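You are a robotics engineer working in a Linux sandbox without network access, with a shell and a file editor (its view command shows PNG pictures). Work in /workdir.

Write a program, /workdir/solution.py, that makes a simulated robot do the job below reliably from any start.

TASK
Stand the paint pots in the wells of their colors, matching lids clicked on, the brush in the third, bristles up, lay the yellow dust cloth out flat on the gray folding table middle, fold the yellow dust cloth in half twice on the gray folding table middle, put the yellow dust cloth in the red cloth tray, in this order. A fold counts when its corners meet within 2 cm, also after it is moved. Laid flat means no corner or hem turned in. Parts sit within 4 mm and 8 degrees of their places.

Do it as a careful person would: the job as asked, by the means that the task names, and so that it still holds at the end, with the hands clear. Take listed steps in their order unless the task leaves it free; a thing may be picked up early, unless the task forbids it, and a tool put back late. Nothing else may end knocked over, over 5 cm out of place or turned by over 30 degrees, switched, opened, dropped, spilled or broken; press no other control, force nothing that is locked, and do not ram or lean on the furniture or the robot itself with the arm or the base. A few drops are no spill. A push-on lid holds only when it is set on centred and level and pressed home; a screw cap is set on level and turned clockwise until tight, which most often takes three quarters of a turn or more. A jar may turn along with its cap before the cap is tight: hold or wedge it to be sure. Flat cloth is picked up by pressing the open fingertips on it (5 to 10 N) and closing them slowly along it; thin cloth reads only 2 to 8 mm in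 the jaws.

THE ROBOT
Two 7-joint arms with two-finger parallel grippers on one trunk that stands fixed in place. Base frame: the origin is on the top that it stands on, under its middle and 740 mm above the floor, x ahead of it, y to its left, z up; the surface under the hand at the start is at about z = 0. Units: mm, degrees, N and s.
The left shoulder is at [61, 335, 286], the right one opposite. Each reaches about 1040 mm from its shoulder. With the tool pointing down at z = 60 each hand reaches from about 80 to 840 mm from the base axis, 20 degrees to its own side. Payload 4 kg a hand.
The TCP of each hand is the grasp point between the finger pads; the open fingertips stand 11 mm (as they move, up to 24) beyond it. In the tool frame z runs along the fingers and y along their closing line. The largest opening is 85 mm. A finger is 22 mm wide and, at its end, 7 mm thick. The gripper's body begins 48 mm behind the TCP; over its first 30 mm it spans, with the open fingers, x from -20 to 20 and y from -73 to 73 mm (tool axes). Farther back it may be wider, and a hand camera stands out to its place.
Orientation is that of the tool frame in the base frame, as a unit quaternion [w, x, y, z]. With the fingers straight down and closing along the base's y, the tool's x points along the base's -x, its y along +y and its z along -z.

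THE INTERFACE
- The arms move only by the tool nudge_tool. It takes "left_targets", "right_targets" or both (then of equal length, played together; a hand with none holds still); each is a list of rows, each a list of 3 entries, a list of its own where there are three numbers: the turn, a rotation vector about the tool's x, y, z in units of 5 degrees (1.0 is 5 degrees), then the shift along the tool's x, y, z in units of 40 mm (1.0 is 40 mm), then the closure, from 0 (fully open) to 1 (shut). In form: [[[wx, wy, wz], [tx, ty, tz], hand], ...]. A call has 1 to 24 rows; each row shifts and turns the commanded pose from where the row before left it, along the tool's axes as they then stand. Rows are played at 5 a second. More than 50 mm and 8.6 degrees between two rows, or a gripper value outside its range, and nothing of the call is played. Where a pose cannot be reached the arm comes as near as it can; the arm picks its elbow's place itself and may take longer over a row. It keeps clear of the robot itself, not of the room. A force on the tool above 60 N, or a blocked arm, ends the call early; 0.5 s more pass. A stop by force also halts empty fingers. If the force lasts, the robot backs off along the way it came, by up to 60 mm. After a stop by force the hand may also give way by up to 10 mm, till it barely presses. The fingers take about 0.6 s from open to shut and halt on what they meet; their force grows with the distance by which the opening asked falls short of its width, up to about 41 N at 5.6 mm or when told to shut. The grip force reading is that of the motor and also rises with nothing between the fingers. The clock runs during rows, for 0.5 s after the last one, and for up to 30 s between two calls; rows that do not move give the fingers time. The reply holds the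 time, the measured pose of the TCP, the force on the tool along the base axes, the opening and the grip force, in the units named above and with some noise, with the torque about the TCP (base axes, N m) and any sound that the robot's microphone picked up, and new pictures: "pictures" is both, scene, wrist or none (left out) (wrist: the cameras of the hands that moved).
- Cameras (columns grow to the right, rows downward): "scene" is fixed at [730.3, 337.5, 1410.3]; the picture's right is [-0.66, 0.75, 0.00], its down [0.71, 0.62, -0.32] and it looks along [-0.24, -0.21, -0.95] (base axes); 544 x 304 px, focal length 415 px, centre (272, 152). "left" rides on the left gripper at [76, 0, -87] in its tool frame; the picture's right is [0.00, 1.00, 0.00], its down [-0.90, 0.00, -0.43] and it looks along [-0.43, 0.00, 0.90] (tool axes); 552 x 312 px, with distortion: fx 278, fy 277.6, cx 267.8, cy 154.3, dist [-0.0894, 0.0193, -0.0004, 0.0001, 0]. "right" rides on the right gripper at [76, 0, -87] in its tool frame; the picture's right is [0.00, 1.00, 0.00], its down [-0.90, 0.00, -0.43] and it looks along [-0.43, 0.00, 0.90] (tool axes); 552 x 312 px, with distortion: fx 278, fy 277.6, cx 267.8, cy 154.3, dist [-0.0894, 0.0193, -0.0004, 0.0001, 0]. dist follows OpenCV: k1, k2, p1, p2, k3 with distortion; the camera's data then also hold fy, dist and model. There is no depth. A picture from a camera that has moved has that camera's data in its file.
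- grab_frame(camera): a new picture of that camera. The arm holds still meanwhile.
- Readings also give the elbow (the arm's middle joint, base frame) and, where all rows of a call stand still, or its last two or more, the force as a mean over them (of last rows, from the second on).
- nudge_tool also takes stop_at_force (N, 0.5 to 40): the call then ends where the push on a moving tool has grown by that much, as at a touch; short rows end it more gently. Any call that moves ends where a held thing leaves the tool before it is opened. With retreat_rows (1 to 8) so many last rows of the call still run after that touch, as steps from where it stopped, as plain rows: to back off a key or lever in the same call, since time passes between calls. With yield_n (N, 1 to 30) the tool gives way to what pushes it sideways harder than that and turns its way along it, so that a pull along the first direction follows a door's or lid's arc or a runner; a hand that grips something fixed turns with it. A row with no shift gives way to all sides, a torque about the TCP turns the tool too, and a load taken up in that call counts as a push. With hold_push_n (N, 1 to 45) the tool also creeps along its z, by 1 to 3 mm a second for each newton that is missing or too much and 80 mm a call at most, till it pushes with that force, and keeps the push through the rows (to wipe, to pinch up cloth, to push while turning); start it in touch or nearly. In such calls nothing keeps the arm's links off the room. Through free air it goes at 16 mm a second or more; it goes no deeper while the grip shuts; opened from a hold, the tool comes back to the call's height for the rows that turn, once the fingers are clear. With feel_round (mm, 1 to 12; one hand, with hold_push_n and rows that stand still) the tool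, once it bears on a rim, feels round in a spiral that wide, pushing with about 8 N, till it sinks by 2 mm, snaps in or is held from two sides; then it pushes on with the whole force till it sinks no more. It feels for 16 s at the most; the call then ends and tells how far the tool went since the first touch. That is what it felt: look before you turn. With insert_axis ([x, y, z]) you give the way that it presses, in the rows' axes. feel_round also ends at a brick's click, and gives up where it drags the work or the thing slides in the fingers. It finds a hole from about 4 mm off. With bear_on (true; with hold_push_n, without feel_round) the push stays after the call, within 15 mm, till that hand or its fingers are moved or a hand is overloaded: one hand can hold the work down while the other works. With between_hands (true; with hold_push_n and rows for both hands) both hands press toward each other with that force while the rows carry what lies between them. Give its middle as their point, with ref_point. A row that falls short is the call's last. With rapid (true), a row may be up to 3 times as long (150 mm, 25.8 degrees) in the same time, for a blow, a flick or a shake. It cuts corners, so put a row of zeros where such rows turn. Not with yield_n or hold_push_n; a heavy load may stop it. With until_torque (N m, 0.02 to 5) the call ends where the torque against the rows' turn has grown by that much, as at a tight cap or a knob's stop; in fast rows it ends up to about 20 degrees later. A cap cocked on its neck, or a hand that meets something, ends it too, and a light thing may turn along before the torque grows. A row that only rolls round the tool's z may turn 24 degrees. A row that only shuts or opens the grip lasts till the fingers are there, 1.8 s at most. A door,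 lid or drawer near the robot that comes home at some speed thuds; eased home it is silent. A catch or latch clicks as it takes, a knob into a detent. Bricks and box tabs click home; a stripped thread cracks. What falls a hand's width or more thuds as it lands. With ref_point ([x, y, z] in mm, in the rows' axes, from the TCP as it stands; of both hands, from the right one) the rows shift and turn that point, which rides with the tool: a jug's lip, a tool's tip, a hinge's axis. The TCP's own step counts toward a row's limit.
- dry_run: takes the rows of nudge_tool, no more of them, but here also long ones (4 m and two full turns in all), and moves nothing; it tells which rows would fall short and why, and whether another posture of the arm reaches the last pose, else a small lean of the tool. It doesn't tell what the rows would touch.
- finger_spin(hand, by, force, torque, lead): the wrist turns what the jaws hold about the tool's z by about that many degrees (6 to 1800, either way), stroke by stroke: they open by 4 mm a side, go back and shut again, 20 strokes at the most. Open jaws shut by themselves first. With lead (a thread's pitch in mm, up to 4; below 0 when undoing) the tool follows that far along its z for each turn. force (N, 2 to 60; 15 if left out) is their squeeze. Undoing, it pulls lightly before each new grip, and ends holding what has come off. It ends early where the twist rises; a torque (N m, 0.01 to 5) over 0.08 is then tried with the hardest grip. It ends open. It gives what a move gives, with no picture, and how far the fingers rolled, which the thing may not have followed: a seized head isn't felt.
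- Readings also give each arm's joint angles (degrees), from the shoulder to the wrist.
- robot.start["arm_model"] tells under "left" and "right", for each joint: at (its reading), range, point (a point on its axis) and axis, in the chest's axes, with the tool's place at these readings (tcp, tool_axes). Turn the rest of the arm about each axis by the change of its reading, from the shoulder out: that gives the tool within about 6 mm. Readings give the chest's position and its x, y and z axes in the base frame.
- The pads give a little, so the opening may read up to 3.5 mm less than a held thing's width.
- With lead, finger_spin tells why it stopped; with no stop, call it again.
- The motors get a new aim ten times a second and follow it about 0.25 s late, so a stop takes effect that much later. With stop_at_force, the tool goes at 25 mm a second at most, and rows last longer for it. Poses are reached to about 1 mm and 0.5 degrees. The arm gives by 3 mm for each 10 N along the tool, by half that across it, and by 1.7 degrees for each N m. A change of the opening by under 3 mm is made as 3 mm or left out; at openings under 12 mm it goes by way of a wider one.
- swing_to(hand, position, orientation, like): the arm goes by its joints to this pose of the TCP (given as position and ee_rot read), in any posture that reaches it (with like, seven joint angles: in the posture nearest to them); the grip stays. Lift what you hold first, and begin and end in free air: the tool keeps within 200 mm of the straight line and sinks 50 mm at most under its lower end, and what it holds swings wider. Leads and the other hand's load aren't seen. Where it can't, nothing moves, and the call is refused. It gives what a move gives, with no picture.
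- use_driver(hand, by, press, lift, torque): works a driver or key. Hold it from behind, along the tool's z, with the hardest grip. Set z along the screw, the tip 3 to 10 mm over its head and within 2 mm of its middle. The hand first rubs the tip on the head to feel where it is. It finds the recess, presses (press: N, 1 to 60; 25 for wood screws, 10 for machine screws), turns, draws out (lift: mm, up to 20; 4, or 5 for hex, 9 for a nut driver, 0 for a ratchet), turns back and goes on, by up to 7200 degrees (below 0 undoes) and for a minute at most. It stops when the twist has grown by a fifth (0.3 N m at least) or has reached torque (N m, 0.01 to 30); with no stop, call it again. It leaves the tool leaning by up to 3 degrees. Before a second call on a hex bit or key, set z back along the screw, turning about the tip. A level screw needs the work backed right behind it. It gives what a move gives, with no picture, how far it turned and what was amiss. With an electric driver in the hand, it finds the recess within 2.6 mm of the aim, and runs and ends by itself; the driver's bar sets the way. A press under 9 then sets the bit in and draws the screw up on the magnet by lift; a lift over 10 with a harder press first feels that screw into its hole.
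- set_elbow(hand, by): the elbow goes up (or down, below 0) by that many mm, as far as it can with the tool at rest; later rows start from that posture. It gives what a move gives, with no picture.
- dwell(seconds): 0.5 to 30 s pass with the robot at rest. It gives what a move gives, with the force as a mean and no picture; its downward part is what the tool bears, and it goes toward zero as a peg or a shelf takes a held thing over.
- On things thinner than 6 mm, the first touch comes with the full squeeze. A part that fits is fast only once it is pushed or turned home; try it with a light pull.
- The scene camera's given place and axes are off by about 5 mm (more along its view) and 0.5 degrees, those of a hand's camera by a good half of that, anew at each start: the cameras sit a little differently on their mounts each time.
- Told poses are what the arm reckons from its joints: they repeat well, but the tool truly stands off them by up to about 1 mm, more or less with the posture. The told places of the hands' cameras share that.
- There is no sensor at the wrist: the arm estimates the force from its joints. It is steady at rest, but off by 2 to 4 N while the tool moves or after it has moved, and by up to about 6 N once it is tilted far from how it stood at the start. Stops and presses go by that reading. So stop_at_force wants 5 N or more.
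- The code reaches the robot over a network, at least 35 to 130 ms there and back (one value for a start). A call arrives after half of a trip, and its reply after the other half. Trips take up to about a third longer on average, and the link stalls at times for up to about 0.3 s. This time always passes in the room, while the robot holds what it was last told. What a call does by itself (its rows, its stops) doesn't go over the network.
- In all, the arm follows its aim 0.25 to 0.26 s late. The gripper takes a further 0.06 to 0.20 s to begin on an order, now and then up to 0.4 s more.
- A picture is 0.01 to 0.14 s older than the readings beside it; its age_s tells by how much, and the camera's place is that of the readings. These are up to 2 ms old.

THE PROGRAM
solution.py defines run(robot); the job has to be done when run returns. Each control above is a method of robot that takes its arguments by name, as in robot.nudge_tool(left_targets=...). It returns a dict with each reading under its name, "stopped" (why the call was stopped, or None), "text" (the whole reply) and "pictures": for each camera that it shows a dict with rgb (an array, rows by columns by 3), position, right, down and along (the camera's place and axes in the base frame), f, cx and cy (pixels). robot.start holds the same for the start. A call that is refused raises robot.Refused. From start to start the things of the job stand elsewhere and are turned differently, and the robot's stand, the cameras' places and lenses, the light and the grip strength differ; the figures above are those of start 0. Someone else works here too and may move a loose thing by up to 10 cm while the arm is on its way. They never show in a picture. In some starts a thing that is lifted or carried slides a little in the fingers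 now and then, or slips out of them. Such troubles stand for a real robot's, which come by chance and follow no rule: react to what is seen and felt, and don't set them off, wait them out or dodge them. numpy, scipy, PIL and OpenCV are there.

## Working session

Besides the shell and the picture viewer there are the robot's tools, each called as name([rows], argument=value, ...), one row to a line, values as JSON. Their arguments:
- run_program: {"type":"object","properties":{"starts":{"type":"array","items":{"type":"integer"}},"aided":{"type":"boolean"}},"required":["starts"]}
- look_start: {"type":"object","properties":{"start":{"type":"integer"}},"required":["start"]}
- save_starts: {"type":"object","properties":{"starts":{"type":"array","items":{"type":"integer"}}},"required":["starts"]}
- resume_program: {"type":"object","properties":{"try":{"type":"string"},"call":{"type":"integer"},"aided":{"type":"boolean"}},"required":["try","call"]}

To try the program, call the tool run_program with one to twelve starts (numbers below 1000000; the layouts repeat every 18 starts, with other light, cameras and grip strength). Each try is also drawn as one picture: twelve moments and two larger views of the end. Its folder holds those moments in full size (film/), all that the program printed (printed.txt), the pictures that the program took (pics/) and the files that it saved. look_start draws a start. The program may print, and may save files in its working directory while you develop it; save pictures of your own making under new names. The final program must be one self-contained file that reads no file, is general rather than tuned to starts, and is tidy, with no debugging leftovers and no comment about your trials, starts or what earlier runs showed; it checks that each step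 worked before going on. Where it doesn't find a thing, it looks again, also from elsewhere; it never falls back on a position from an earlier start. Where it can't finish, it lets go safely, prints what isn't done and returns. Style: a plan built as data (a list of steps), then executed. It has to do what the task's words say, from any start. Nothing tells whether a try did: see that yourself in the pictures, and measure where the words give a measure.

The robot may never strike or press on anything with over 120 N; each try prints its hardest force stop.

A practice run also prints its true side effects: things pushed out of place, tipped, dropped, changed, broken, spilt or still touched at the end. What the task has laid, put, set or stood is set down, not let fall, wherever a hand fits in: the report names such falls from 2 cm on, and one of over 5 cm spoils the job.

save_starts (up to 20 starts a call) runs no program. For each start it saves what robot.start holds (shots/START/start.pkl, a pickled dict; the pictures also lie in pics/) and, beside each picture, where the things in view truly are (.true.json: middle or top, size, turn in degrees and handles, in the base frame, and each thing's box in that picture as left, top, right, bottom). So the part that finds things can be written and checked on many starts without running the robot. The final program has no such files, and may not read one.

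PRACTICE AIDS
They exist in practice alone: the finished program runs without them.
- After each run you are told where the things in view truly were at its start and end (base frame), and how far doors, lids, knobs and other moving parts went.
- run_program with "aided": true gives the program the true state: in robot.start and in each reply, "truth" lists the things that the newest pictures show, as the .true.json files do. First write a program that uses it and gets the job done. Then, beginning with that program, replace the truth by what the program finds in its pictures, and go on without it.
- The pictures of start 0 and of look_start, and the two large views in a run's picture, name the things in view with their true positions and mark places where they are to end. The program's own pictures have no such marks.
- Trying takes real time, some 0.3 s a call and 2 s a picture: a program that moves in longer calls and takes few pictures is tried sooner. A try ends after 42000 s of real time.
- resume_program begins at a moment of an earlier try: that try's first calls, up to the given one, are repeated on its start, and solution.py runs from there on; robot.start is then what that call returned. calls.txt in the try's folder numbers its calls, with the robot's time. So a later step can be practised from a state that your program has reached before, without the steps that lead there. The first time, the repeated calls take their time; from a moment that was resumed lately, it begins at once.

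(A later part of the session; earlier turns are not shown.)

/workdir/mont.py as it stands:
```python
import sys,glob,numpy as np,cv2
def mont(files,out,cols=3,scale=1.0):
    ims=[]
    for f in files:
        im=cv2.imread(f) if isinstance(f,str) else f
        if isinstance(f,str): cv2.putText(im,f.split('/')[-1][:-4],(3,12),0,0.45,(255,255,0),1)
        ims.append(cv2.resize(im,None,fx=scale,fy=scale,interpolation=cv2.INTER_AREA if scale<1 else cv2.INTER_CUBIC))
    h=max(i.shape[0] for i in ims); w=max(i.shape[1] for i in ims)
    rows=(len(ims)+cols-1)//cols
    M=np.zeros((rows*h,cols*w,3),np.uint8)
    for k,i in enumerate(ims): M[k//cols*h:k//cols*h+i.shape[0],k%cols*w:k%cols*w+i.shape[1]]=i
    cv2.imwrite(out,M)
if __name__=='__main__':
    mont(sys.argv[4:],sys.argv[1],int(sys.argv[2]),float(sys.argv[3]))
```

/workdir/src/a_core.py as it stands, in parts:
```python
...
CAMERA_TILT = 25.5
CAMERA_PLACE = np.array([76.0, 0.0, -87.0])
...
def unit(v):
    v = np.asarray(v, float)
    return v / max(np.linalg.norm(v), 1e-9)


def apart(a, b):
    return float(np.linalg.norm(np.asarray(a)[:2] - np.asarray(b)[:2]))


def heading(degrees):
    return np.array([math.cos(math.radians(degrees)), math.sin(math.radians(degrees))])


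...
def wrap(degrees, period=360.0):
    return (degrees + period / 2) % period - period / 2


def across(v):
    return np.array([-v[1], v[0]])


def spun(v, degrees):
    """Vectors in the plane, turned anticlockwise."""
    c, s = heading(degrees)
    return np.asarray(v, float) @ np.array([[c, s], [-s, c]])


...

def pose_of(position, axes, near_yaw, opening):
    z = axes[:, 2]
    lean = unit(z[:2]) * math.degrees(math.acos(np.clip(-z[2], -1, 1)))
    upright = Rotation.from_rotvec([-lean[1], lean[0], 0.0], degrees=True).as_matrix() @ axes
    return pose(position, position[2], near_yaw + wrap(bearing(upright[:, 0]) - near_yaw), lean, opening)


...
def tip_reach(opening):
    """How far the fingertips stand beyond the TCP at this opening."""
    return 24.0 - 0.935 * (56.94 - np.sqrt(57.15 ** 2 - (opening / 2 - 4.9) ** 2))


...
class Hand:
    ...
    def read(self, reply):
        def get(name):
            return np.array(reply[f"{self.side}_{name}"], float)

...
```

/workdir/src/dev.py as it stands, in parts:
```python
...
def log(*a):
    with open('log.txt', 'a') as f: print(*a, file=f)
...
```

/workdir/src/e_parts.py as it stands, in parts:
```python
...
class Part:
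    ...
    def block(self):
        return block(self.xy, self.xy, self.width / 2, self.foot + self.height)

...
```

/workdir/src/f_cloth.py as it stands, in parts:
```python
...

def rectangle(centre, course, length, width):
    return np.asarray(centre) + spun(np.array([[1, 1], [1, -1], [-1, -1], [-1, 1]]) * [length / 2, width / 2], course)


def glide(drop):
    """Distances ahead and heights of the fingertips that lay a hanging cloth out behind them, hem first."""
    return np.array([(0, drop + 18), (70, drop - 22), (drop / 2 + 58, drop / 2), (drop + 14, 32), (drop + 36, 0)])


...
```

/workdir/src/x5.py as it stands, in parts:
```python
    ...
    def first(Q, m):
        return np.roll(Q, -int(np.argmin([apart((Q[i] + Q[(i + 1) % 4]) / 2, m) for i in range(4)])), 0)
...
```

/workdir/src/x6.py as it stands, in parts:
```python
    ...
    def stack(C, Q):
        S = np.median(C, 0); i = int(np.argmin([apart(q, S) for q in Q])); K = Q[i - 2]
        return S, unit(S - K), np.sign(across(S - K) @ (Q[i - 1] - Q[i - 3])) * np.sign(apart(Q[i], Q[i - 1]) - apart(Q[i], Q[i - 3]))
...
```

View /workdir/v/a.png

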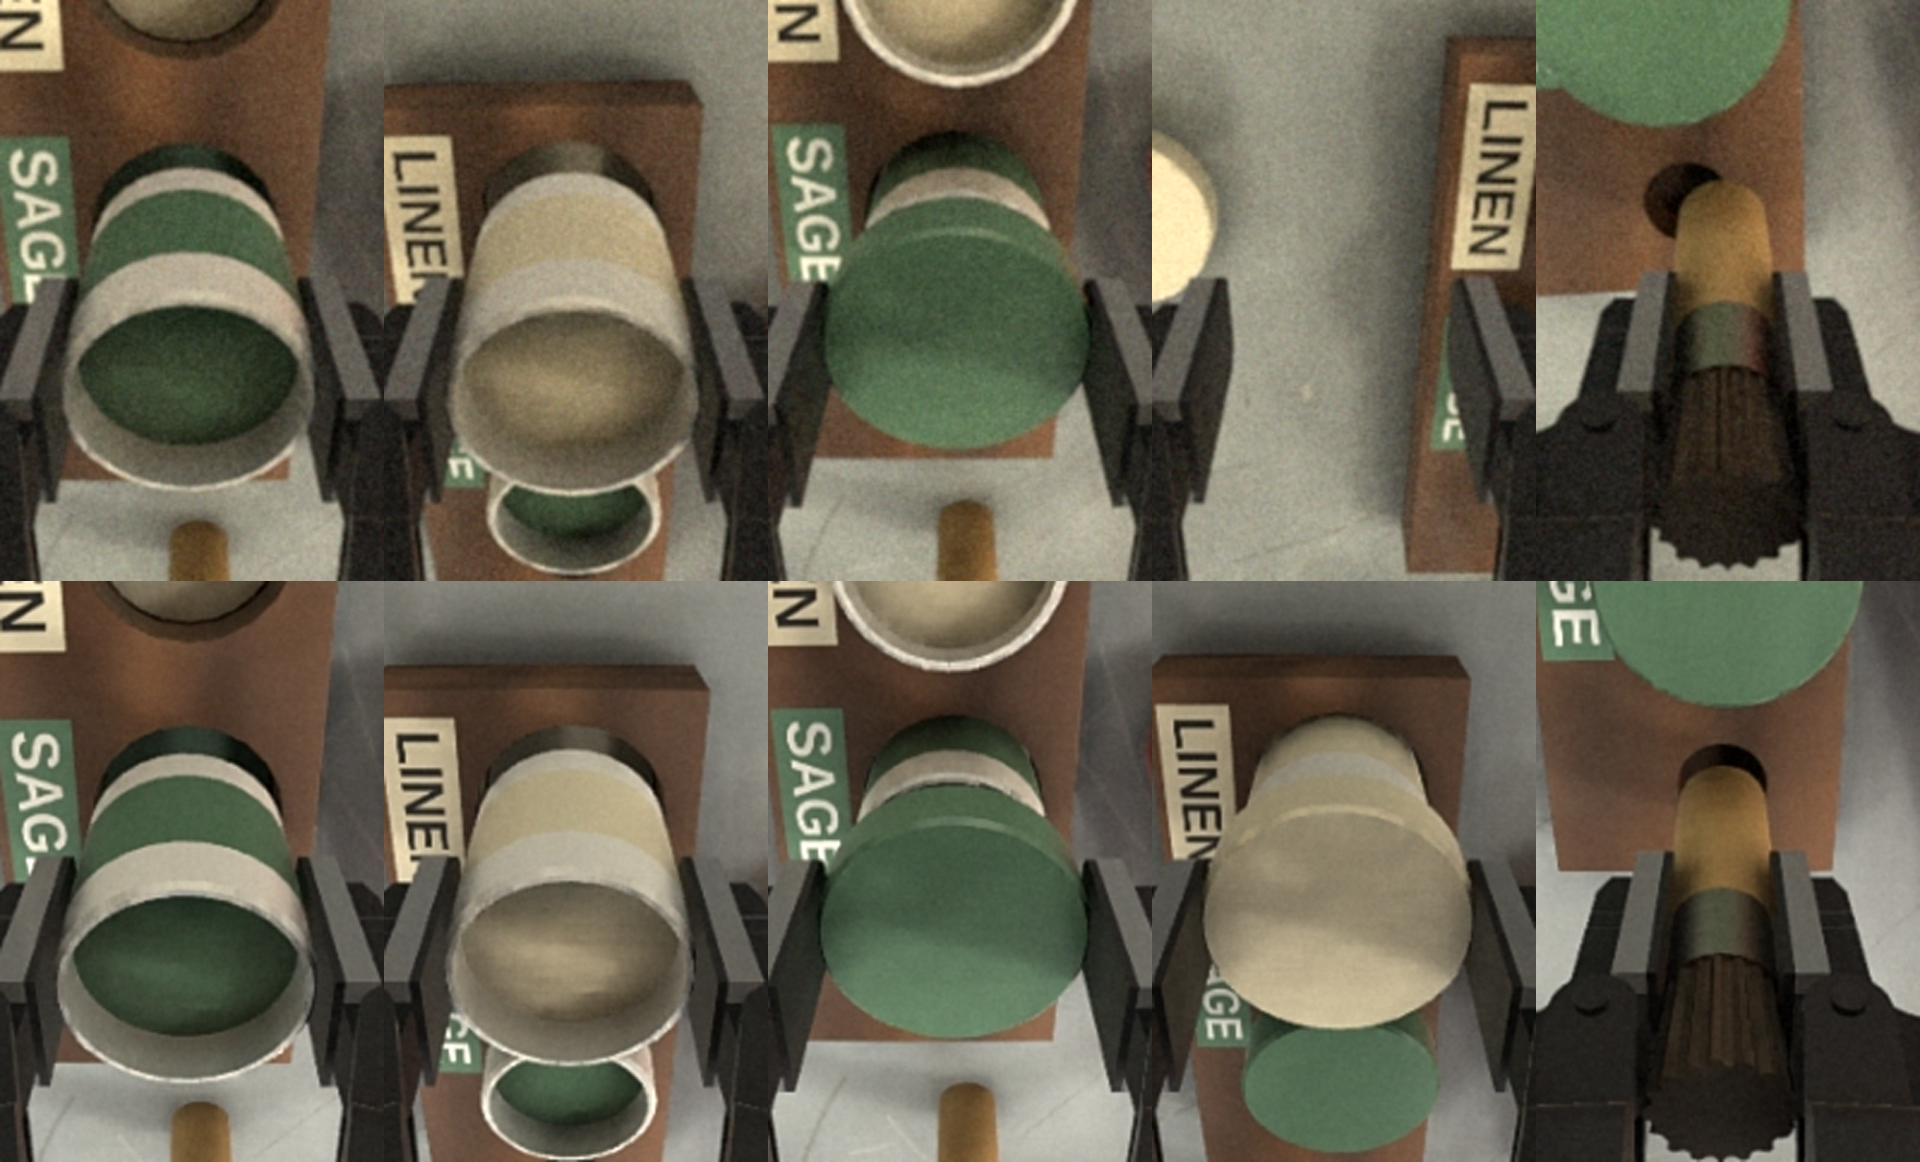

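```bash
cd /workdir; cat > src/c_sight.py <<'E'


# ---------------------------------------------------------------- pictures
# A colour is three logarithms, taken against the table's own gray: brightness, red over green, blue over green.

PALETTE = {name: (np.array(mean), np.array(spread)) for name, (mean, spread) in {
    "table": ((-0.05, 0.0, 0.0), (0.4, 0.04, 0.04)),
    "white": ((0.2, 0.02, -0.02), (0.4, 0.06, 0.06)),
    "green": ((-0.35, -0.26, -0.22), (0.5, 0.09, 0.1)),
    "cream": ((0.25, 0.08, -0.15), (0.4, 0.05, 0.06)),
    "wood": ((-0.68, 0.31, -0.21), (0.35, 0.1, 0.09)),
    "handle": ((-0.15, 0.26, -0.48), (0.4, 0.09, 0.15)),
    "bristles": ((-0.85, 0.18, -0.18), (0.4, 0.07, 0.08)),
    "red": ((-0.6, 0.98, -0.25), (0.6, 0.28, 0.2))}.items()}


def likeness(colours, name):
    mean, spread = PALETTE[name]
    return np.exp(-0.25 * ((((colours - mean) / spread) ** 2).sum(-1)) ** 1.5 / 2)


def sample(image, pixels):
    """The picture's values at these columns and rows."""
    flat = np.asarray(pixels, np.float32).reshape(-1, pixels.shape[-2], 2)
    values = cv2.remap(image, flat, None, cv2.INTER_LINEAR, borderMode=cv2.BORDER_CONSTANT)
    return values.reshape(pixels.shape[:-1] + image.shape[2:])


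class View:
    """A picture of a hand's camera. The mount is how the camera is truly turned (degrees) and shifted."""

    def __init__(self, picture, opening, mount, gray):
        self.told_place = np.array(picture["position"], float)
        self.told_axes = Rotation.from_matrix(np.array([picture[axis] for axis in ("right", "down", "along")]).T).as_matrix()
        self.focal = np.array([picture["f"], picture.get("fy", picture["f"])])
        self.centre = np.array([picture["cx"], picture["cy"]])
        self.dist = np.array(picture.get("dist", np.zeros(5)), float)
        self.rgb = cv2.GaussianBlur(picture["rgb"].astype(np.float32), (0, 0), 0.7)
        self.mount(mount)
        self.balance(gray)
        self.clear = self.past_fingers(opening)

    def mount(self, mount):
        self.axes = self.told_axes @ Rotation.from_rotvec(mount[:3], degrees=True).as_matrix()
        self.place = self.told_place + self.told_axes @ mount[3:]

    def balance(self, gray):
        self.light = self.rgb / np.float32(gray)
        logs = np.log(self.light + 0.02)
        self.colours = np.dstack([logs[..., 1], logs[..., 0] - logs[..., 1], logs[..., 2] - logs[..., 1]])

    def past_fingers(self, opening):
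        """1 where neither the picture's border nor the camera's own hand is in the way."""
        clear = np.zeros(self.rgb.shape[:2], np.uint8)
        clear[2:-2, 2:-2] = 1
        tip, half = tip_reach(opening), opening / 2
        c, s = heading(CAMERA_TILT)
        boxes = (((14, half - 2.5, half + 11, tip + 3), (14, half - 2.5, half + 11, tip - 40)),
                 ((15, half + 4, half + 17, tip - 9), (17, half + 2, half + 22, tip - 42)),
                 ((20, half, half + 26, tip - 36), (24, 0, half / 2 + 52, -66)))
        for side, box in itertools.product((-1, 1), boxes):
            points = np.array([(sign * x, side * y, z) for x, *ys, z in box for y in ys for sign in (-1, 1)])
            local = (points - CAMERA_PLACE) @ np.array([[0, 1, 0], [-c, 0, -s], [-s, 0, c]]).T
            cv2.fillConvexPoly(clear, cv2.convexHull(self.lens(local, 3.0).round().astype(np.int32)), 0)
        return clear.astype(np.float32)

    def lens(self, local, widest=1.7):
        k1, k2, p1, p2, k3 = self.dist
        flat = local[..., :2] / np.maximum(local[..., 2:], 1.0)
        x, y = flat[..., 0], flat[..., 1]
        r2 = np.minimum(x * x + y * y, widest)
        gain = 1 + r2 * (k1 + r2 * (k2 + r2 * k3))
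        bent = np.stack([x * gain + 2 * p1 * x * y + p2 * (r2 + 2 * x * x),
                         y * gain + 2 * p2 * x * y + p1 * (r2 + 2 * y * y)], -1)
        return np.clip(bent * self.focal + self.centre, -3000, 3000)

    def pixels(self, points):
        return self.lens((points - self.place) @ self.axes)

    def at(self, points):
        """The colours at these places, and whether they are in sight."""
        pixels = self.pixels(points)
        return sample(self.colours, pixels), sample(self.clear, pixels) > 0.99

    def plan(self, z, centre, reach, step):
        """The picture laid onto a level plane: the grid's places, their colours, and whether they are in sight."""
        line = np.arange(-reach, reach + step / 2, step)
        grid = np.stack(np.meshgrid(centre[0] + line, centre[1] + line, [z], indexing="ij"), -1)[:, :, 0]
        return grid[..., :2], *self.at(grid)

    def edges(self, points, inward, names, reach):
        """Looks for edges across an outline. Gives each point's pixel, the way across, and the edge strengths along it.

        An edge counts as far as the colour that is named lies on its inward side."""
        pixels = self.pixels(points)
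        normals = self.pixels(points + inward[:, 0]) - pixels
        tangents = self.pixels(points + inward[:, 1]) - pixels
        tangents /= np.maximum(np.linalg.norm(tangents, axis=1, keepdims=True), 1e-9)
        square = tangents[:, ::-1] * [-1, 1]
        normals = square * np.sign((square * normals).sum(1, keepdims=True))
        line = pixels[:, None] + normals[:, None] * np.arange(-reach - 1, reach + 3.1, 0.5)[:, None]
        light = sum(sample(self.light, line + tangents[:, None] * aside) for aside in (-1.5, 0, 1.5)) / 3
        step = (light[:, 4:-4] - light[:, :-8]) / (light[:, 4:-4] + light[:, :-8]).mean(-1, keepdims=True).clip(0.9)
        step = light[:, 4:-4] - light[:, :-8]
        shade = step.mean(-1, keepdims=True)
        strength = np.sqrt(shade[..., 0] ** 2 + 4 * ((step - shade) ** 2).sum(-1))
        inside, clear = sample(self.colours, line[:, 7:-1]), sample(self.clear, line)
        for name in set(names) - {None}:
            named = np.array([other == name for other in names])
            strength[named] *= ndimage.maximum_filter1d(likeness(inside[named], name), 7, axis=1) ** 0.5
        return pixels, normals, strength * (clear[:, :-8] * clear[:, 8:] > 0.99)


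class Outline:
    """Points on a thing's edges, each with a step inward and a step along the edge, and the colour inside."""

    def __init__(self):
        self.points, self.steps, self.names = np.zeros((0, 3)), np.zeros((0, 2, 3)), []

    def add(self, points, inward, along, name):
        points = np.reshape(points, (-1, 3))
        steps = np.stack([np.broadcast_to(step, points.shape) for step in (inward, along)], 1)
        self.points, self.steps = np.vstack([self.points, points]), np.vstack([self.steps, steps])
        self.names += [name] * len(points)
        return self

    def arc(self, centre, radius, name, side, degrees=(0, 360), count=40):
        """The named colour lies outside (side is 1), inside (-1), above (2) or below (-2)."""
        angles = np.radians(degrees[0] + (np.arange(count) + 0.5) / count * (degrees[1] - degrees[0]))
        out = np.c_[np.cos(angles), np.sin(angles), 0 * angles]
        return self.add(centre + out * radius, out * side if abs(side) == 1 else (0, 0, side / 2),
                        np.cross((0, 0, 1), out), name)

    def line(self, a, b, inward, name, count):
        return self.add(np.linspace(a, b, count + 2)[1:-1], inward, unit(np.subtract(b, a)), name)

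    def placed(self, place):
        """The points and steps for a place: x, y, z, and a turn as a rotation vector in degrees."""
        turn = Rotation.from_rotvec(place[3:], degrees=True).as_matrix().T
        return self.points @ turn + place[:3], self.steps @ turn


def find_edges(view, outline, place, reach):
    """The nearest good edge for each point of the outline: its pixel, the way across it, and its weight."""
    pixels, normals, strength = view.edges(*outline.placed(place), outline.names, reach)
    offsets = np.linspace(-reach, reach, strength.shape[1])
    best = np.argmax(np.minimum(strength, 0.3 + strength / 8) * np.exp(-(offsets / reach) ** 2), 1)
    rows, inner = np.arange(len(best)), np.clip(best, 2, len(offsets) - 3)
    inner = np.clip(inner + np.argmax([strength[rows, inner + k] for k in (-1, 0, 1)], 0) - 1, 1, len(offsets) - 2)
    before, peak, after = (strength[rows, inner + k] for k in (-1, 0, 1))
    shift = np.clip((after - before) / np.maximum(2 * (2 * peak - before - after), 1e-6), -1, 1)
    weight = np.clip((peak - 0.04) / 0.1, 0, 1) * (peak >= np.maximum(before, after))
    return pixels + normals * (offsets[inner] + shift / 2)[:, None], normals, weight


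def fit_outline(view, outline, place, moves, reaches=(6, 3, 2)):
    """Moves an outline onto the picture's edges. Each row of moves is a likely change of its place.

    Gives the new place and the share of the points in sight that found an edge."""
    amounts = np.zeros(len(moves))
    for reach in reaches:
        found, normals, weight = find_edges(view, outline, place + amounts @ moves, reach)

        def misses(trial):
            return ((view.pixels(outline.placed(place + trial @ moves)[0]) - found) * normals).sum(1)

        for _ in range(3):
            miss = misses(amounts)
            slopes = np.array([(misses(amounts + step) - miss) / 0.01 for step in np.eye(len(moves)) * 0.01])
            pull = slopes * weight / (1 + (miss / (reach / 4)) ** 2)
            amounts = amounts - np.linalg.solve(pull @ slopes.T + np.eye(len(moves)), pull @ miss + amounts)
    place = place + amounts @ moves
    seen = view.at(outline.placed(place)[0])[1]
    return place, float((weight * (abs(misses(amounts)) < 1.0)).sum() / max(seen.sum(), len(seen) / 3))


def search_outline(view, outline, places):
    """Of these places, the one at which the outline meets the most edges."""
    return max(places, key=lambda place: np.minimum(
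        view.edges(*outline.placed(place), outline.names, 1.5)[2].max(1), 0.25).sum())
E
python3 - <<'E'
import re
s=open('/workdir/src/c_sight.py').read()
s=s.replace("        step = (light[:, 4:-4] - light[:, :-8]) / (light[:, 4:-4] + light[:, :-8]).mean(-1, keepdims=True).clip(0.9)\n","")
open('/workdir/src/c_sight.py','w').write(s)
E
cat > lib.py <<'E'
import glob,pickle,numpy as np,cv2
from mont import mont
exec(''.join(open(f).read() for f in sorted(glob.glob('/workdir/src/[a-z]_*.py'))))
np.set_printoptions(precision=2,suppress=True,linewidth=200)
STARTS=(12,28,48,46,84,64,120,138,156,174,192,210)
def shots(run,s): return pickle.load(open(f'/workdir/runs/{run}_start{s}/shots.pkl','rb'))
def gray_of(S):
    sh=S[0]; v=View(sh['pic'],85,np.zeros(6),np.ones(3)); g,_,ok=v.plan(0,(500,340),140,5); return np.median(sample(v.rgb,v.pixels(np.dstack([g,0*g[...,0]])))[ok],0)
def view_of(sh,gray,mount=np.zeros(6)): return View(sh['pic'],sh['opening'][sh['camera']],mount,gray)
def canvas(v,k=2,gain=110): return cv2.resize(np.clip(v.light[...,::-1]*gain,0,255).astype('u1'),None,fx=k,fy=k,interpolation=cv2.INTER_CUBIC)
def dots(im,px,col=(255,0,0),k=2,r=1):
    for p in np.reshape(px,(-1,2)): cv2.circle(im,tuple(np.round(((p+.5)*k-.5)*16).astype(int).tolist()),r*16,col,-1,cv2.LINE_AA,4)
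E
python3 - <<'E'
from lib import *
S=shots('013',192); g=gray_of(S); ims=[]
for i in (3,8,21,35,45,50):
    v=view_of(S[i],g); im=canvas(v,1); im[...,0]=np.where(v.clear>0,im[...,0],im[...,0]//2+120); ims.append(im)
v=view_of(S[3],g); G,c,ok=v.plan(22,(650,134),100,0.25); im=sample(v.light,v.pixels(np.dstack([G,22+0*G[...,0]])))
im=np.clip(im[...,::-1]*140,0,255).astype('u1').transpose(1,0,2)[::-1].copy()[200:620]
for u in range(-100,101,10): cv2.line(im,(400+4*u,0),(400+4*u,8),(0,0,255)); cv2.putText(im,str(u),(392+4*u,20),0,.3,(0,0,255))
for w in range(-50,51,10): cv2.line(im,(0,200-4*w),(8,200-4*w),(0,0,255)); cv2.putText(im,str(w),(10,204-4*w),0,.3,(0,0,255))
mont(ims,'v/a.png',3); cv2.imwrite('v/b.png',im)
E
```

```text
(no output)
```

View /workdir/v/a.png

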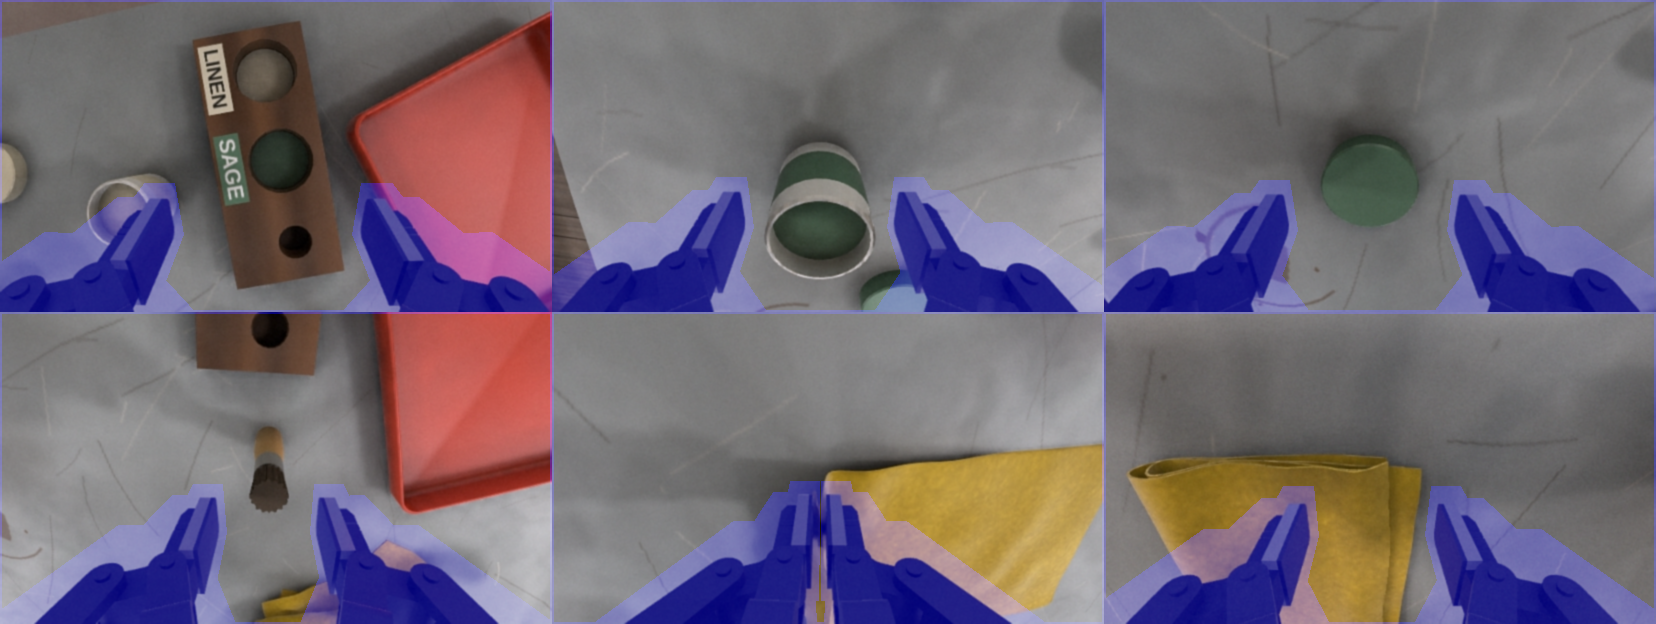

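View /workdir/v/b.png

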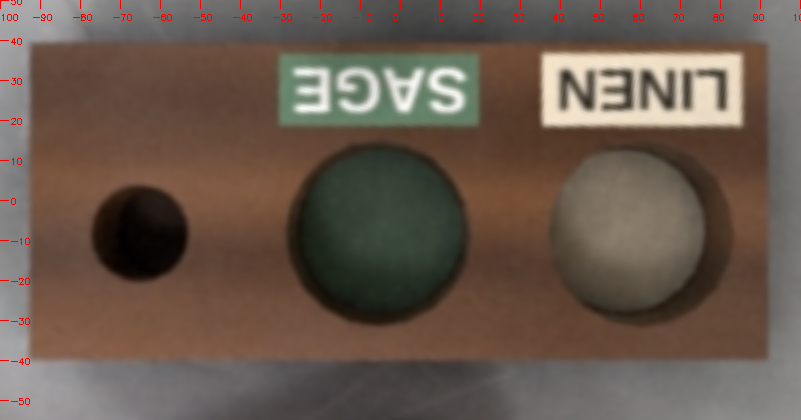

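```bash
cd /workdir; sed -i 's/((20, half, half + 26, tip - 36), (24, 0, half \/ 2 + 52, -66)))/((19, half + 1, half + 23, tip - 42), (23, 0, half \/ 2 + 50, -70)))/' src/c_sight.py
cat > src/d_things.py <<'E'


# ---------------------------------------------------------------- finding the things that keep their shape

SLIDES = np.array([[3.0, 0, 0, 0, 0, 0], [0, 3.0, 0, 0, 0, 0]])
SLIDES_AND_TURN = np.vstack([SLIDES, [0, 0, 0, 0, 0, 3.0]])


def level(xy, z=0.0, yaw=0.0):
    return np.array([xy[0], xy[1], z, 0, 0, yaw], float)


def rectangle(centre, course, length, width):
    return np.asarray(centre) + spun(np.array([[1, 1], [1, -1], [-1, -1], [-1, 1]]) * [length / 2, width / 2], course)


def blobs(mask, least):
    """The connected parts of a mask that have at least so many cells, the largest first."""
    count, labels, stats, _ = cv2.connectedComponentsWithStats(mask.astype(np.uint8))
    return [labels == i for i in sorted(range(1, count), key=lambda i: -stats[i, 4]) if stats[i, 4] >= least]


def disc(radius):
    return cv2.getStructuringElement(cv2.MORPH_ELLIPSE, (2 * radius + 1,) * 2)


def opened(mask, radius):
    return cv2.morphologyEx(mask.astype(np.uint8), cv2.MORPH_OPEN, disc(radius)) > 0


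def closed(mask, radius):
    return cv2.morphologyEx(mask.astype(np.uint8), cv2.MORPH_CLOSE, disc(radius)) > 0


def box_round(points):
    """The least rectangle round these points: its centre, the heading of its long side, its length and width."""
    centre, (a, b), angle = cv2.minAreaRect(np.float32(points))
    return np.array(centre), angle + 90 * (a < b), max(a, b), min(a, b)


class Holder:
    """The block with the three wells; its yaw is the heading from the brush's well to the others."""
    LENGTH, WIDTH, TOP, FLOOR = 186.0, 80.0, 22.0, 5.0
    WELLS = {"brush": ((-65.0, -8.0), 12.0), "green": ((-5.0, -8.0), 23.0), "cream": ((61.0, -8.0), 23.0)}

    def __init__(self):
        self.xy, self.yaw = None, 0.0

    def well(self, name):
        return self.xy + spun(self.WELLS[name][0], self.yaw)

    @property
    def place(self):
        return level(self.xy, 0, self.yaw)

    @property
    def blocks(self):
        return [block(self.xy + spun((-73, v), self.yaw), self.xy + spun((73, v), self.yaw), 24, self.TOP) for v in (-20, 20)]

    def outline(self, view, place):
        outline = Outline()
        camera = spun(view.place[:2] - place[:2], -place[5])
        for name, (middle, radius) in self.WELLS.items():
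            outline.arc(np.r_[middle, self.TOP], radius, "wood", 1, count=30)
            label = rectangle((middle[0], 28), 0, 50, 18)
            for a, b in zip(label, np.roll(label, -1, 0)) if name != "brush" else ():
                outline.line(np.r_[a, self.TOP], np.r_[b, self.TOP], np.r_[unit(across(b - a)), 0], "wood", int(apart(a, b) / 6))
        corners = rectangle((0, 0), 0, self.LENGTH, self.WIDTH)
        for a, b in zip(corners, np.roll(corners, -1, 0)):
            out = unit(across(b - a))
            z = 0.0 if (camera - a) @ out > 0 else self.TOP
            outline.line(np.r_[a, z], np.r_[b, z], np.r_[-out, 0], "wood", int(apart(a, b) / 7))
        return outline

    def guesses(self, view, near, reach):
        """Places at which something of the holder's colour and size lies."""
        grid, colours, seen = view.plan(self.TOP, near, reach, 3.0)
        wood = opened((likeness(colours, "wood") > 0.4) & seen, 1)
        for blob in blobs(closed(wood, 3), 250)[:3]:
            centre, course, length, width = box_round(grid[blob])
            if 55 < width < 125 and 100 < length < 240:
                yield from (level(centre + spun((u, v), course), 0, course + turn) for turn in (0, 180)
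                            for u in np.linspace(-1, 1, 2 * int(abs(length - self.LENGTH) / 14) + 3) * (abs(length - self.LENGTH) / 2 + 2)
                            for v in np.linspace(-1, 1, 3) * abs(width - self.WIDTH) / 2)

    def find(self, view, near=None, reach=220):
        """Follows the holder from where it was, else seeks it by its colour; tells whether it was seen."""
        def fit(place):
            return fit_outline(view, self.outline(view, place), place, SLIDES_AND_TURN, (8, 4, 2))

        place, share = fit(self.place) if self.xy is not None else (None, 0.0)
        if share < 0.55:
            guesses = list(self.guesses(view, self.xy if near is None else near, reach))
            if guesses:
                best = search_outline(view, self.outline(view, guesses[0]), guesses[:60], 4)
                place, share = max((place, share), fit(best), key=lambda found: found[1])
        if share > 0.35:
            self.xy, self.yaw = place[:2], wrap(place[5])
        return share > 0.35

    def calibrate(self, views):
        """How the camera truly sits on the hand, from pictures of the holder from several sides; and the miss in mm."""
        records = []
        for view in views:
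            if self.find(view):
                outline = self.outline(view, self.place)
                place, _ = fit_outline(view, outline, self.place, np.diag([3.0, 3, 4, 1, 1, 1]), (4, 2))
                records.append((view, outline, *find_edges(view, outline, place, 2)))
        spreads = np.r_[[0.3] * 3, [2.5] * 3, [50.0] * 3, 0.5, [0.4, 0.4, 0.4, 0.05, 0.05, 0.05] * len(records)]

        def misses(trial):
            values, parts = trial * spreads, []
            for i, (view, outline, found, normals, weight) in enumerate(records):
                view.mount(values[:6])
                place = self.place + level(values[6:8], values[9], values[8]) + values[10 + 6 * i:16 + 6 * i]
                miss = ((view.pixels(outline.placed(place)[0]) - found) * normals).sum(1)
                parts.append(np.arcsinh(miss / 0.3) * weight * 0.4)
            return np.concatenate([trial, *parts])

        best = optimize.least_squares(misses, np.zeros(len(spreads)), max_nfev=12).x * spreads
        return best[:6], float(abs(best[10:]).max()) if len(records) > 2 else math.inf
E
sed -i 's/^def search_outline(view, outline, places):/def search_outline(view, outline, places, reach=1.5):/; s/outline.names, 1.5)\[2\]/outline.names, reach)[2]/' src/c_sight.py
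python3 - <<'E'
s=open('/workdir/src/f_cloth.py').read()
a=s.index('def rectangle('); b=s.index('def glide(')
open('/workdir/src/f_cloth.py','w').write(s[:a]+s[b:])
E
python3 - <<'E'
from lib import *
import time
ims=[]; M={}
for s in STARTS:
    S=shots('013',s); g=gray_of(S); H=Holder(); t=time.time()
    v=view_of(S[0],g); ok=H.find(v,(580,200),380); t1=time.time()-t; first=H.xy
    views=[view_of(sh,g) for sh in S[2:6]]; t=time.time()
    m,miss=H.calibrate(views); M[s]=m; t2=time.time()-t
    est=[]
    for sh in S[:6]:
        v=view_of(sh,g,m); H.find(v); est.append(np.r_[H.xy,H.yaw])
    est=np.array(est)
    print(s,ok,first,'mount',m,'miss %.2f'%miss,'est',est[2:].mean(0),'sd',est[2:].std(0),'survey',est[0]-est[2:].mean(0),'t %.2f %.2f'%(t1,t2))
    if s in (138,192):
        for v in views[:3]:
            H.find(v); o=H.outline(v,H.place); f,n,w=find_edges(v,o,H.place,2); im=canvas(v); dots(im,v.pixels(o.placed(H.place)[0]),(0,0,255)); dots(im,f[w>.3],(255,255,0)); ims.append(im[:,250:850])
pickle.dump(M,open('mounts013.pkl','wb'))
mont(ims,'v/a.png',3)
E
```

```text
12 True [650.81 133.48] mount [-0.16 -0.08 -0.    0.47  0.23 -1.18] miss inf est [649.77 134.14  -0.18] sd [0.16 0.06 0.03] survey [-0.22 -0.72  0.11] t 0.08 0.31
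28 True [653.33 134.62] mount [-0.24  0.23  0.03 -0.85  1.62  0.49] miss inf est [649.54 134.02   0.07] sd [0.29 0.21 0.01] survey [ 0.08 -0.21 -0.02] t 0.06 0.34
48 True [646.74 129.33] mount [ 0.1  -0.07  0.03 -1.99 -1.14  1.47] miss inf est [648.73 132.73  -0.07] sd [0.09 0.27 0.02] survey [-0.61 -0.51  0.02] t 0.06 0.38Traceback (most recent call last):
  File "<stdin>", line 8, in <module>
  File "<string>", line 846, in calibrate
  File "<string>", line 834, in find
  File "<string>", line 818, in guesses
  File "<string>", line 650, in plan
TypeError: 'NoneType' object is not subscriptable
```

View /workdir/v/a.png

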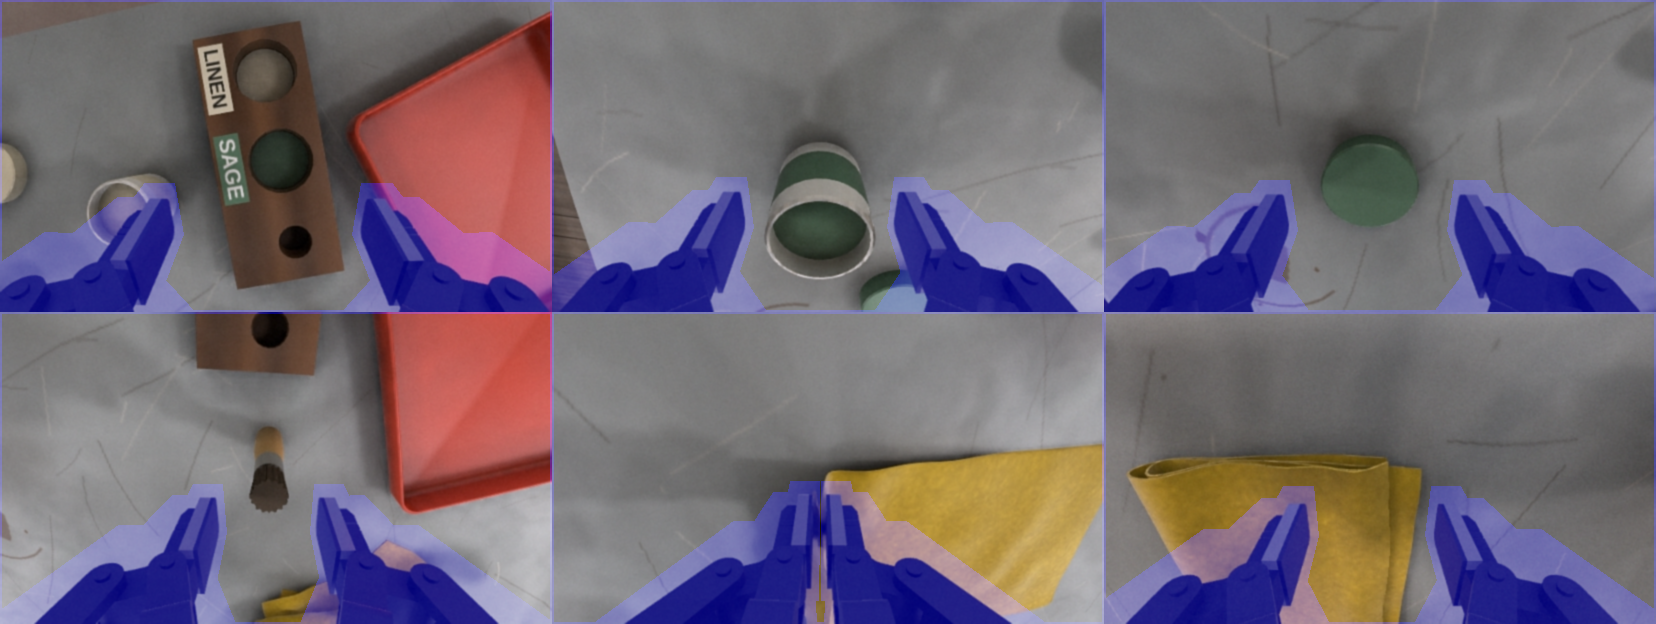

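```bash
cd /workdir; python3 - <<'E'
from lib import *
ims=[]
for s in (46,48):
    S=shots('013',s); g=gray_of(S); H=Holder(); H.xy=np.array([650.,134])
    for sh in S[0:1]+S[2:6]:
        v=view_of(sh,g); o=H.outline(v,H.place)
        p,share=fit_outline(v,o,H.place,SLIDES_AND_TURN,(8,4,2)); p2,share2=fit_outline(v,o,p,np.diag([3.0, 3, 4, 1, 1, 1]),(4,2))
        f,n,w=find_edges(v,o,p2,2); print(s,p,share,p2,share2,np.percentile(w,[10,30,50,70]), [round(float(b.sum())) for b in blobs(closed(opened(likeness(v.plan(22,(580,200),380,3.)[1],'wood')>.4,1),3),250)])
        im=canvas(v); dots(im,v.pixels(o.placed(p2)[0]),(0,0,255)); dots(im,f[w>.3],(255,255,0)); ims.append(im[:,250:850])
mont(ims[:6],'v/a.png',3)
E
```

```text
46 [654.23 133.46   0.     0.     0.    -0.06] 0.44439507498958997 [654.2  133.62   0.42   0.12  -0.19   0.  ] 0.8914697327589626 [0. 1. 1. 1.] [1062]
46 [650.41 131.26   0.     0.     0.     0.13] 0.21669966109255526 [650.56 131.26   1.22   0.35  -0.12   0.06] 0.931395023427111 [0.13 1.   1.   1.  ] [964]
46 [652.52 133.87   0.     0.     0.     0.06] 0.46559649247389573 [652.86 133.93   1.65   0.25  -0.23   0.02] 0.8350856487567608 [1. 1. 1. 1.] [985]
46 [649.99 136.38   0.     0.     0.     0.07] 0.199170166964358 [650.08 136.57   1.44   0.32  -0.35   0.06] 0.9147383932004939 [0.81 1.   1.   1.  ] [999]
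46 [652.65 134.85   0.     0.     0.     0.01] 0.21632564984835112 [652.85 134.93   0.54   0.2   -0.24   0.02] 0.9602838662954477 [1. 1. 1. 1.] [1093]
48 [646.77 129.37   0.     0.     0.     0.04] 0.07692307692307693 [647.03 129.09  -0.9    0.17   0.06   0.04] 0.9312513791597806 [1. 1. 1. 1.] [1031]
48 [646.7  134.23   0.     0.     0.    -0.  ] 0.44559706443267344 [646.88 134.21   1.64   0.41   0.04  -0.06] 0.925856026055301 [0.51 1.   1.   1.  ] [985]
48 [646.79 131.19   0.     0.     0.    -0.02] 0.04326923076923077 [646.83 131.23   1.52   0.23   0.17  -0.05] 0.8876809340256911 [1. 1. 1. 1.] [990]
48 [650.77 130.94   0.     0.     0.     0.04] 0.15853011046404614 [650.76 131.07   1.47   0.04  -0.17   0.01] 0.9141640111019737 [0.53 1.   1.   1.  ] [971, 443]
48 [647.47 130.22   0.     0.     0.    -0.04] 0.0765181092115549 [648.22 130.36   2.3    0.19   0.1   -0.01] 0.8224973678588867 [1. 1. 1. 1.] [1059]
```

View /workdir/v/a.png

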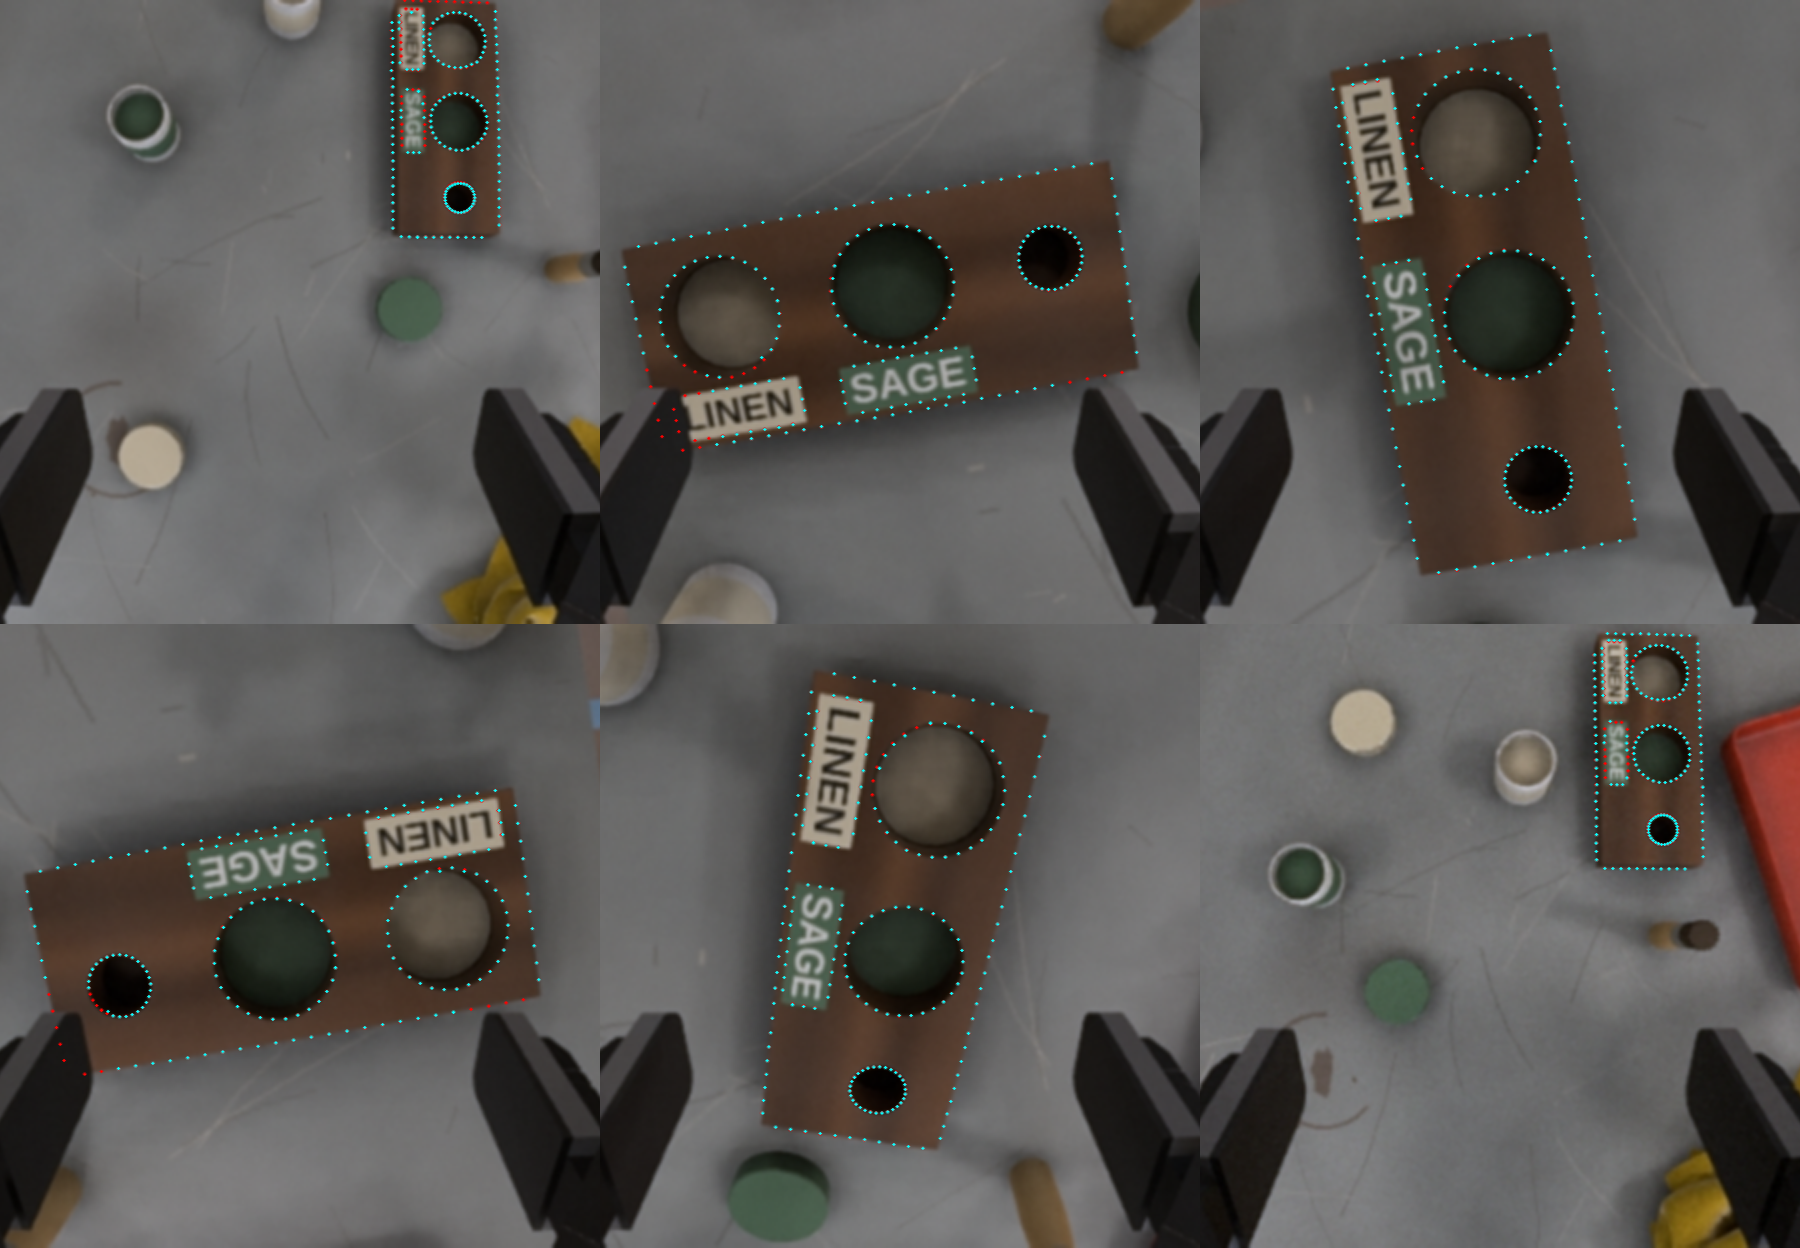

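```bash
cd /workdir; python3 - <<'E'
s=open('/workdir/src/c_sight.py').read()
s=s.replace("""    place = place + amounts @ moves
    seen = view.at(outline.placed(place)[0])[1]
    return place, float((weight * (abs(misses(amounts)) < 1.0)).sum() / max(seen.sum(), len(seen) / 3))""","""    best = place + amounts @ moves
    seen = view.at(outline.placed(best)[0])[1]
    return best, float((weight * (abs(misses(amounts)) < 1.0)).sum() / max(seen.sum(), len(seen) / 3))""")
open('/workdir/src/c_sight.py','w').write(s)
E
python3 - <<'E'
from lib import *
import time
ims=[]; M={}; feats={}
for s in STARTS:
    S=shots('013',s); g=gray_of(S); H=Holder(); t=time.time()
    v=view_of(S[0],g); ok=H.find(v,(580,200),380); t1=time.time()-t; first=H.xy
    views=[view_of(sh,g) for sh in S[2:6]]; t=time.time()
    m,miss=H.calibrate(views); M[s]=m; t2=time.time()-t
    est=[]
    for sh in S[:6]:
        v=view_of(sh,g,m); H.find(v); est.append(np.r_[H.xy,H.yaw])
        if sh['tag']=='holder':
            for n,(c,r) in H.WELLS.items():
                p,share=fit_outline(v,Outline().arc(np.r_[c,22],r,'wood',1),H.place,SLIDES,(3,2)); 
                if share>.7: feats.setdefault(n,[]).append(p[:2]-H.xy)
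    est=np.array(est)
    print(s,ok,first,'mount',m,'miss %.2f'%miss,'est',est[2:].mean(0),'sd',est[2:].std(0),'survey',est[0]-est[2:].mean(0),'t %.2f %.2f'%(t1,t2))
pickle.dump(M,open('mounts013.pkl','wb'))
print(np.mean(list(M.values()),0),np.std(list(M.values()),0))
for n,v in feats.items(): print(n,len(v),np.mean(v,0),np.std(v,0))
E
```

```text
12 True [650.81 133.48] mount [-0.22 -0.13 -0.01  0.63  0.08 -1.31] miss 0.20 est [649.72 134.15  -0.17] sd [0.14 0.03 0.02] survey [-0.55 -0.43  0.13] t 0.06 0.32
28 True [653.33 134.62] mount [-0.24  0.24  0.04 -0.72  2.06  0.68] miss 0.26 est [649.18 133.69   0.07] sd [0.06 0.05 0.01] survey [-0.03 -0.05 -0.02] t 0.06 0.29
48 True [646.74 129.33] mount [ 0.15 -0.09  0.03 -1.72 -0.87  1.43] miss 0.29 est [648.7  132.63  -0.07] sd [0.13 0.2  0.02] survey [-0.41 -0.58  0.01] t 0.06 0.29
46 True [654.27 133.47] mount [-0.21  0.    0.    0.65  1.65  1.44] miss 0.13 est [650.28 133.75   0.04] sd [0.08 0.07 0.02] survey [ 0.13 -0.33 -0.  ] t 0.06 0.29
84 True [650.94 138.22] mount [-0.22  0.21  0.02  1.21  0.68 -1.36] miss 0.21 est [649.43 134.21  -0.04] sd [0.12 0.05 0.02] survey [-0.33  0.72  0.11] t 0.06 0.31
64 True [648.35 137.73] mount [-0.19  0.14  0.02  2.33 -2.72 -2.83] miss 0.27 est [650.11 133.58   0.14] sd [0.07 0.16 0.03] survey [ 0.35 -0.05  0.01] t 0.06 0.36
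120 True [653.83 131.54] mount [-0.38 -0.13  0.01 -2.55  0.06 -2.1 ] miss 0.19 est [650.52 134.11   0.3 ] sd [0.08 0.05 0.01] survey [0.58 0.72 0.11] t 0.05 0.33
138 True [649.1  136.04] mount [-0.08  0.03  0.03 -0.01 -0.94 -2.63] miss 0.34 est [650.39 134.68   0.2 ] sd [0.21 0.16 0.01] survey [-0.21  0.29  0.08] t 0.06 0.33
156 True [653.84 133.76] mount [-0.18  0.13  0.03  0.03  1.85 -1.94] miss 0.37 est [651.37 133.42  -0.12] sd [0.28 0.25 0.05] survey [-0.12 -1.29  0.03] t 0.06 0.30
174 True [649.37 136.79] mount [-0.11  0.11  0.03  1.2  -2.55 -0.54] miss 0.28 est [650.91 134.93   0.36] sd [0.12 0.21 0.03] survey [ 0.22 -0.4   0.18] t 0.06 0.32
192 True [649.38 133.23] mount [-0.17  0.01  0.02  0.29  0.02 -1.08] miss 0.35 est [648.8  133.56  -0.05] sd [0.05 0.02 0.03] survey [-0.49 -0.92  0.11] t 0.06 0.30
210 True [648.8  135.88] mount [-0.08 -0.07  0.02  1.71 -0.34 -0.74] miss 0.40 est [649.   134.5    0.26] sd [0.16 0.25 0.03] survey [-0.39  0.08  0.07] t 0.06 0.35
[-0.16  0.04  0.02  0.25 -0.08 -0.91] [0.12 0.12 0.01 1.33 1.48 1.39]
brush 48 [-0.11 -0.04] [0.08 0.03]
green 48 [-0.02 -0.11] [0.07 0.07]
cream 47 [ 0.   -0.18] [0.08 0.05]
```

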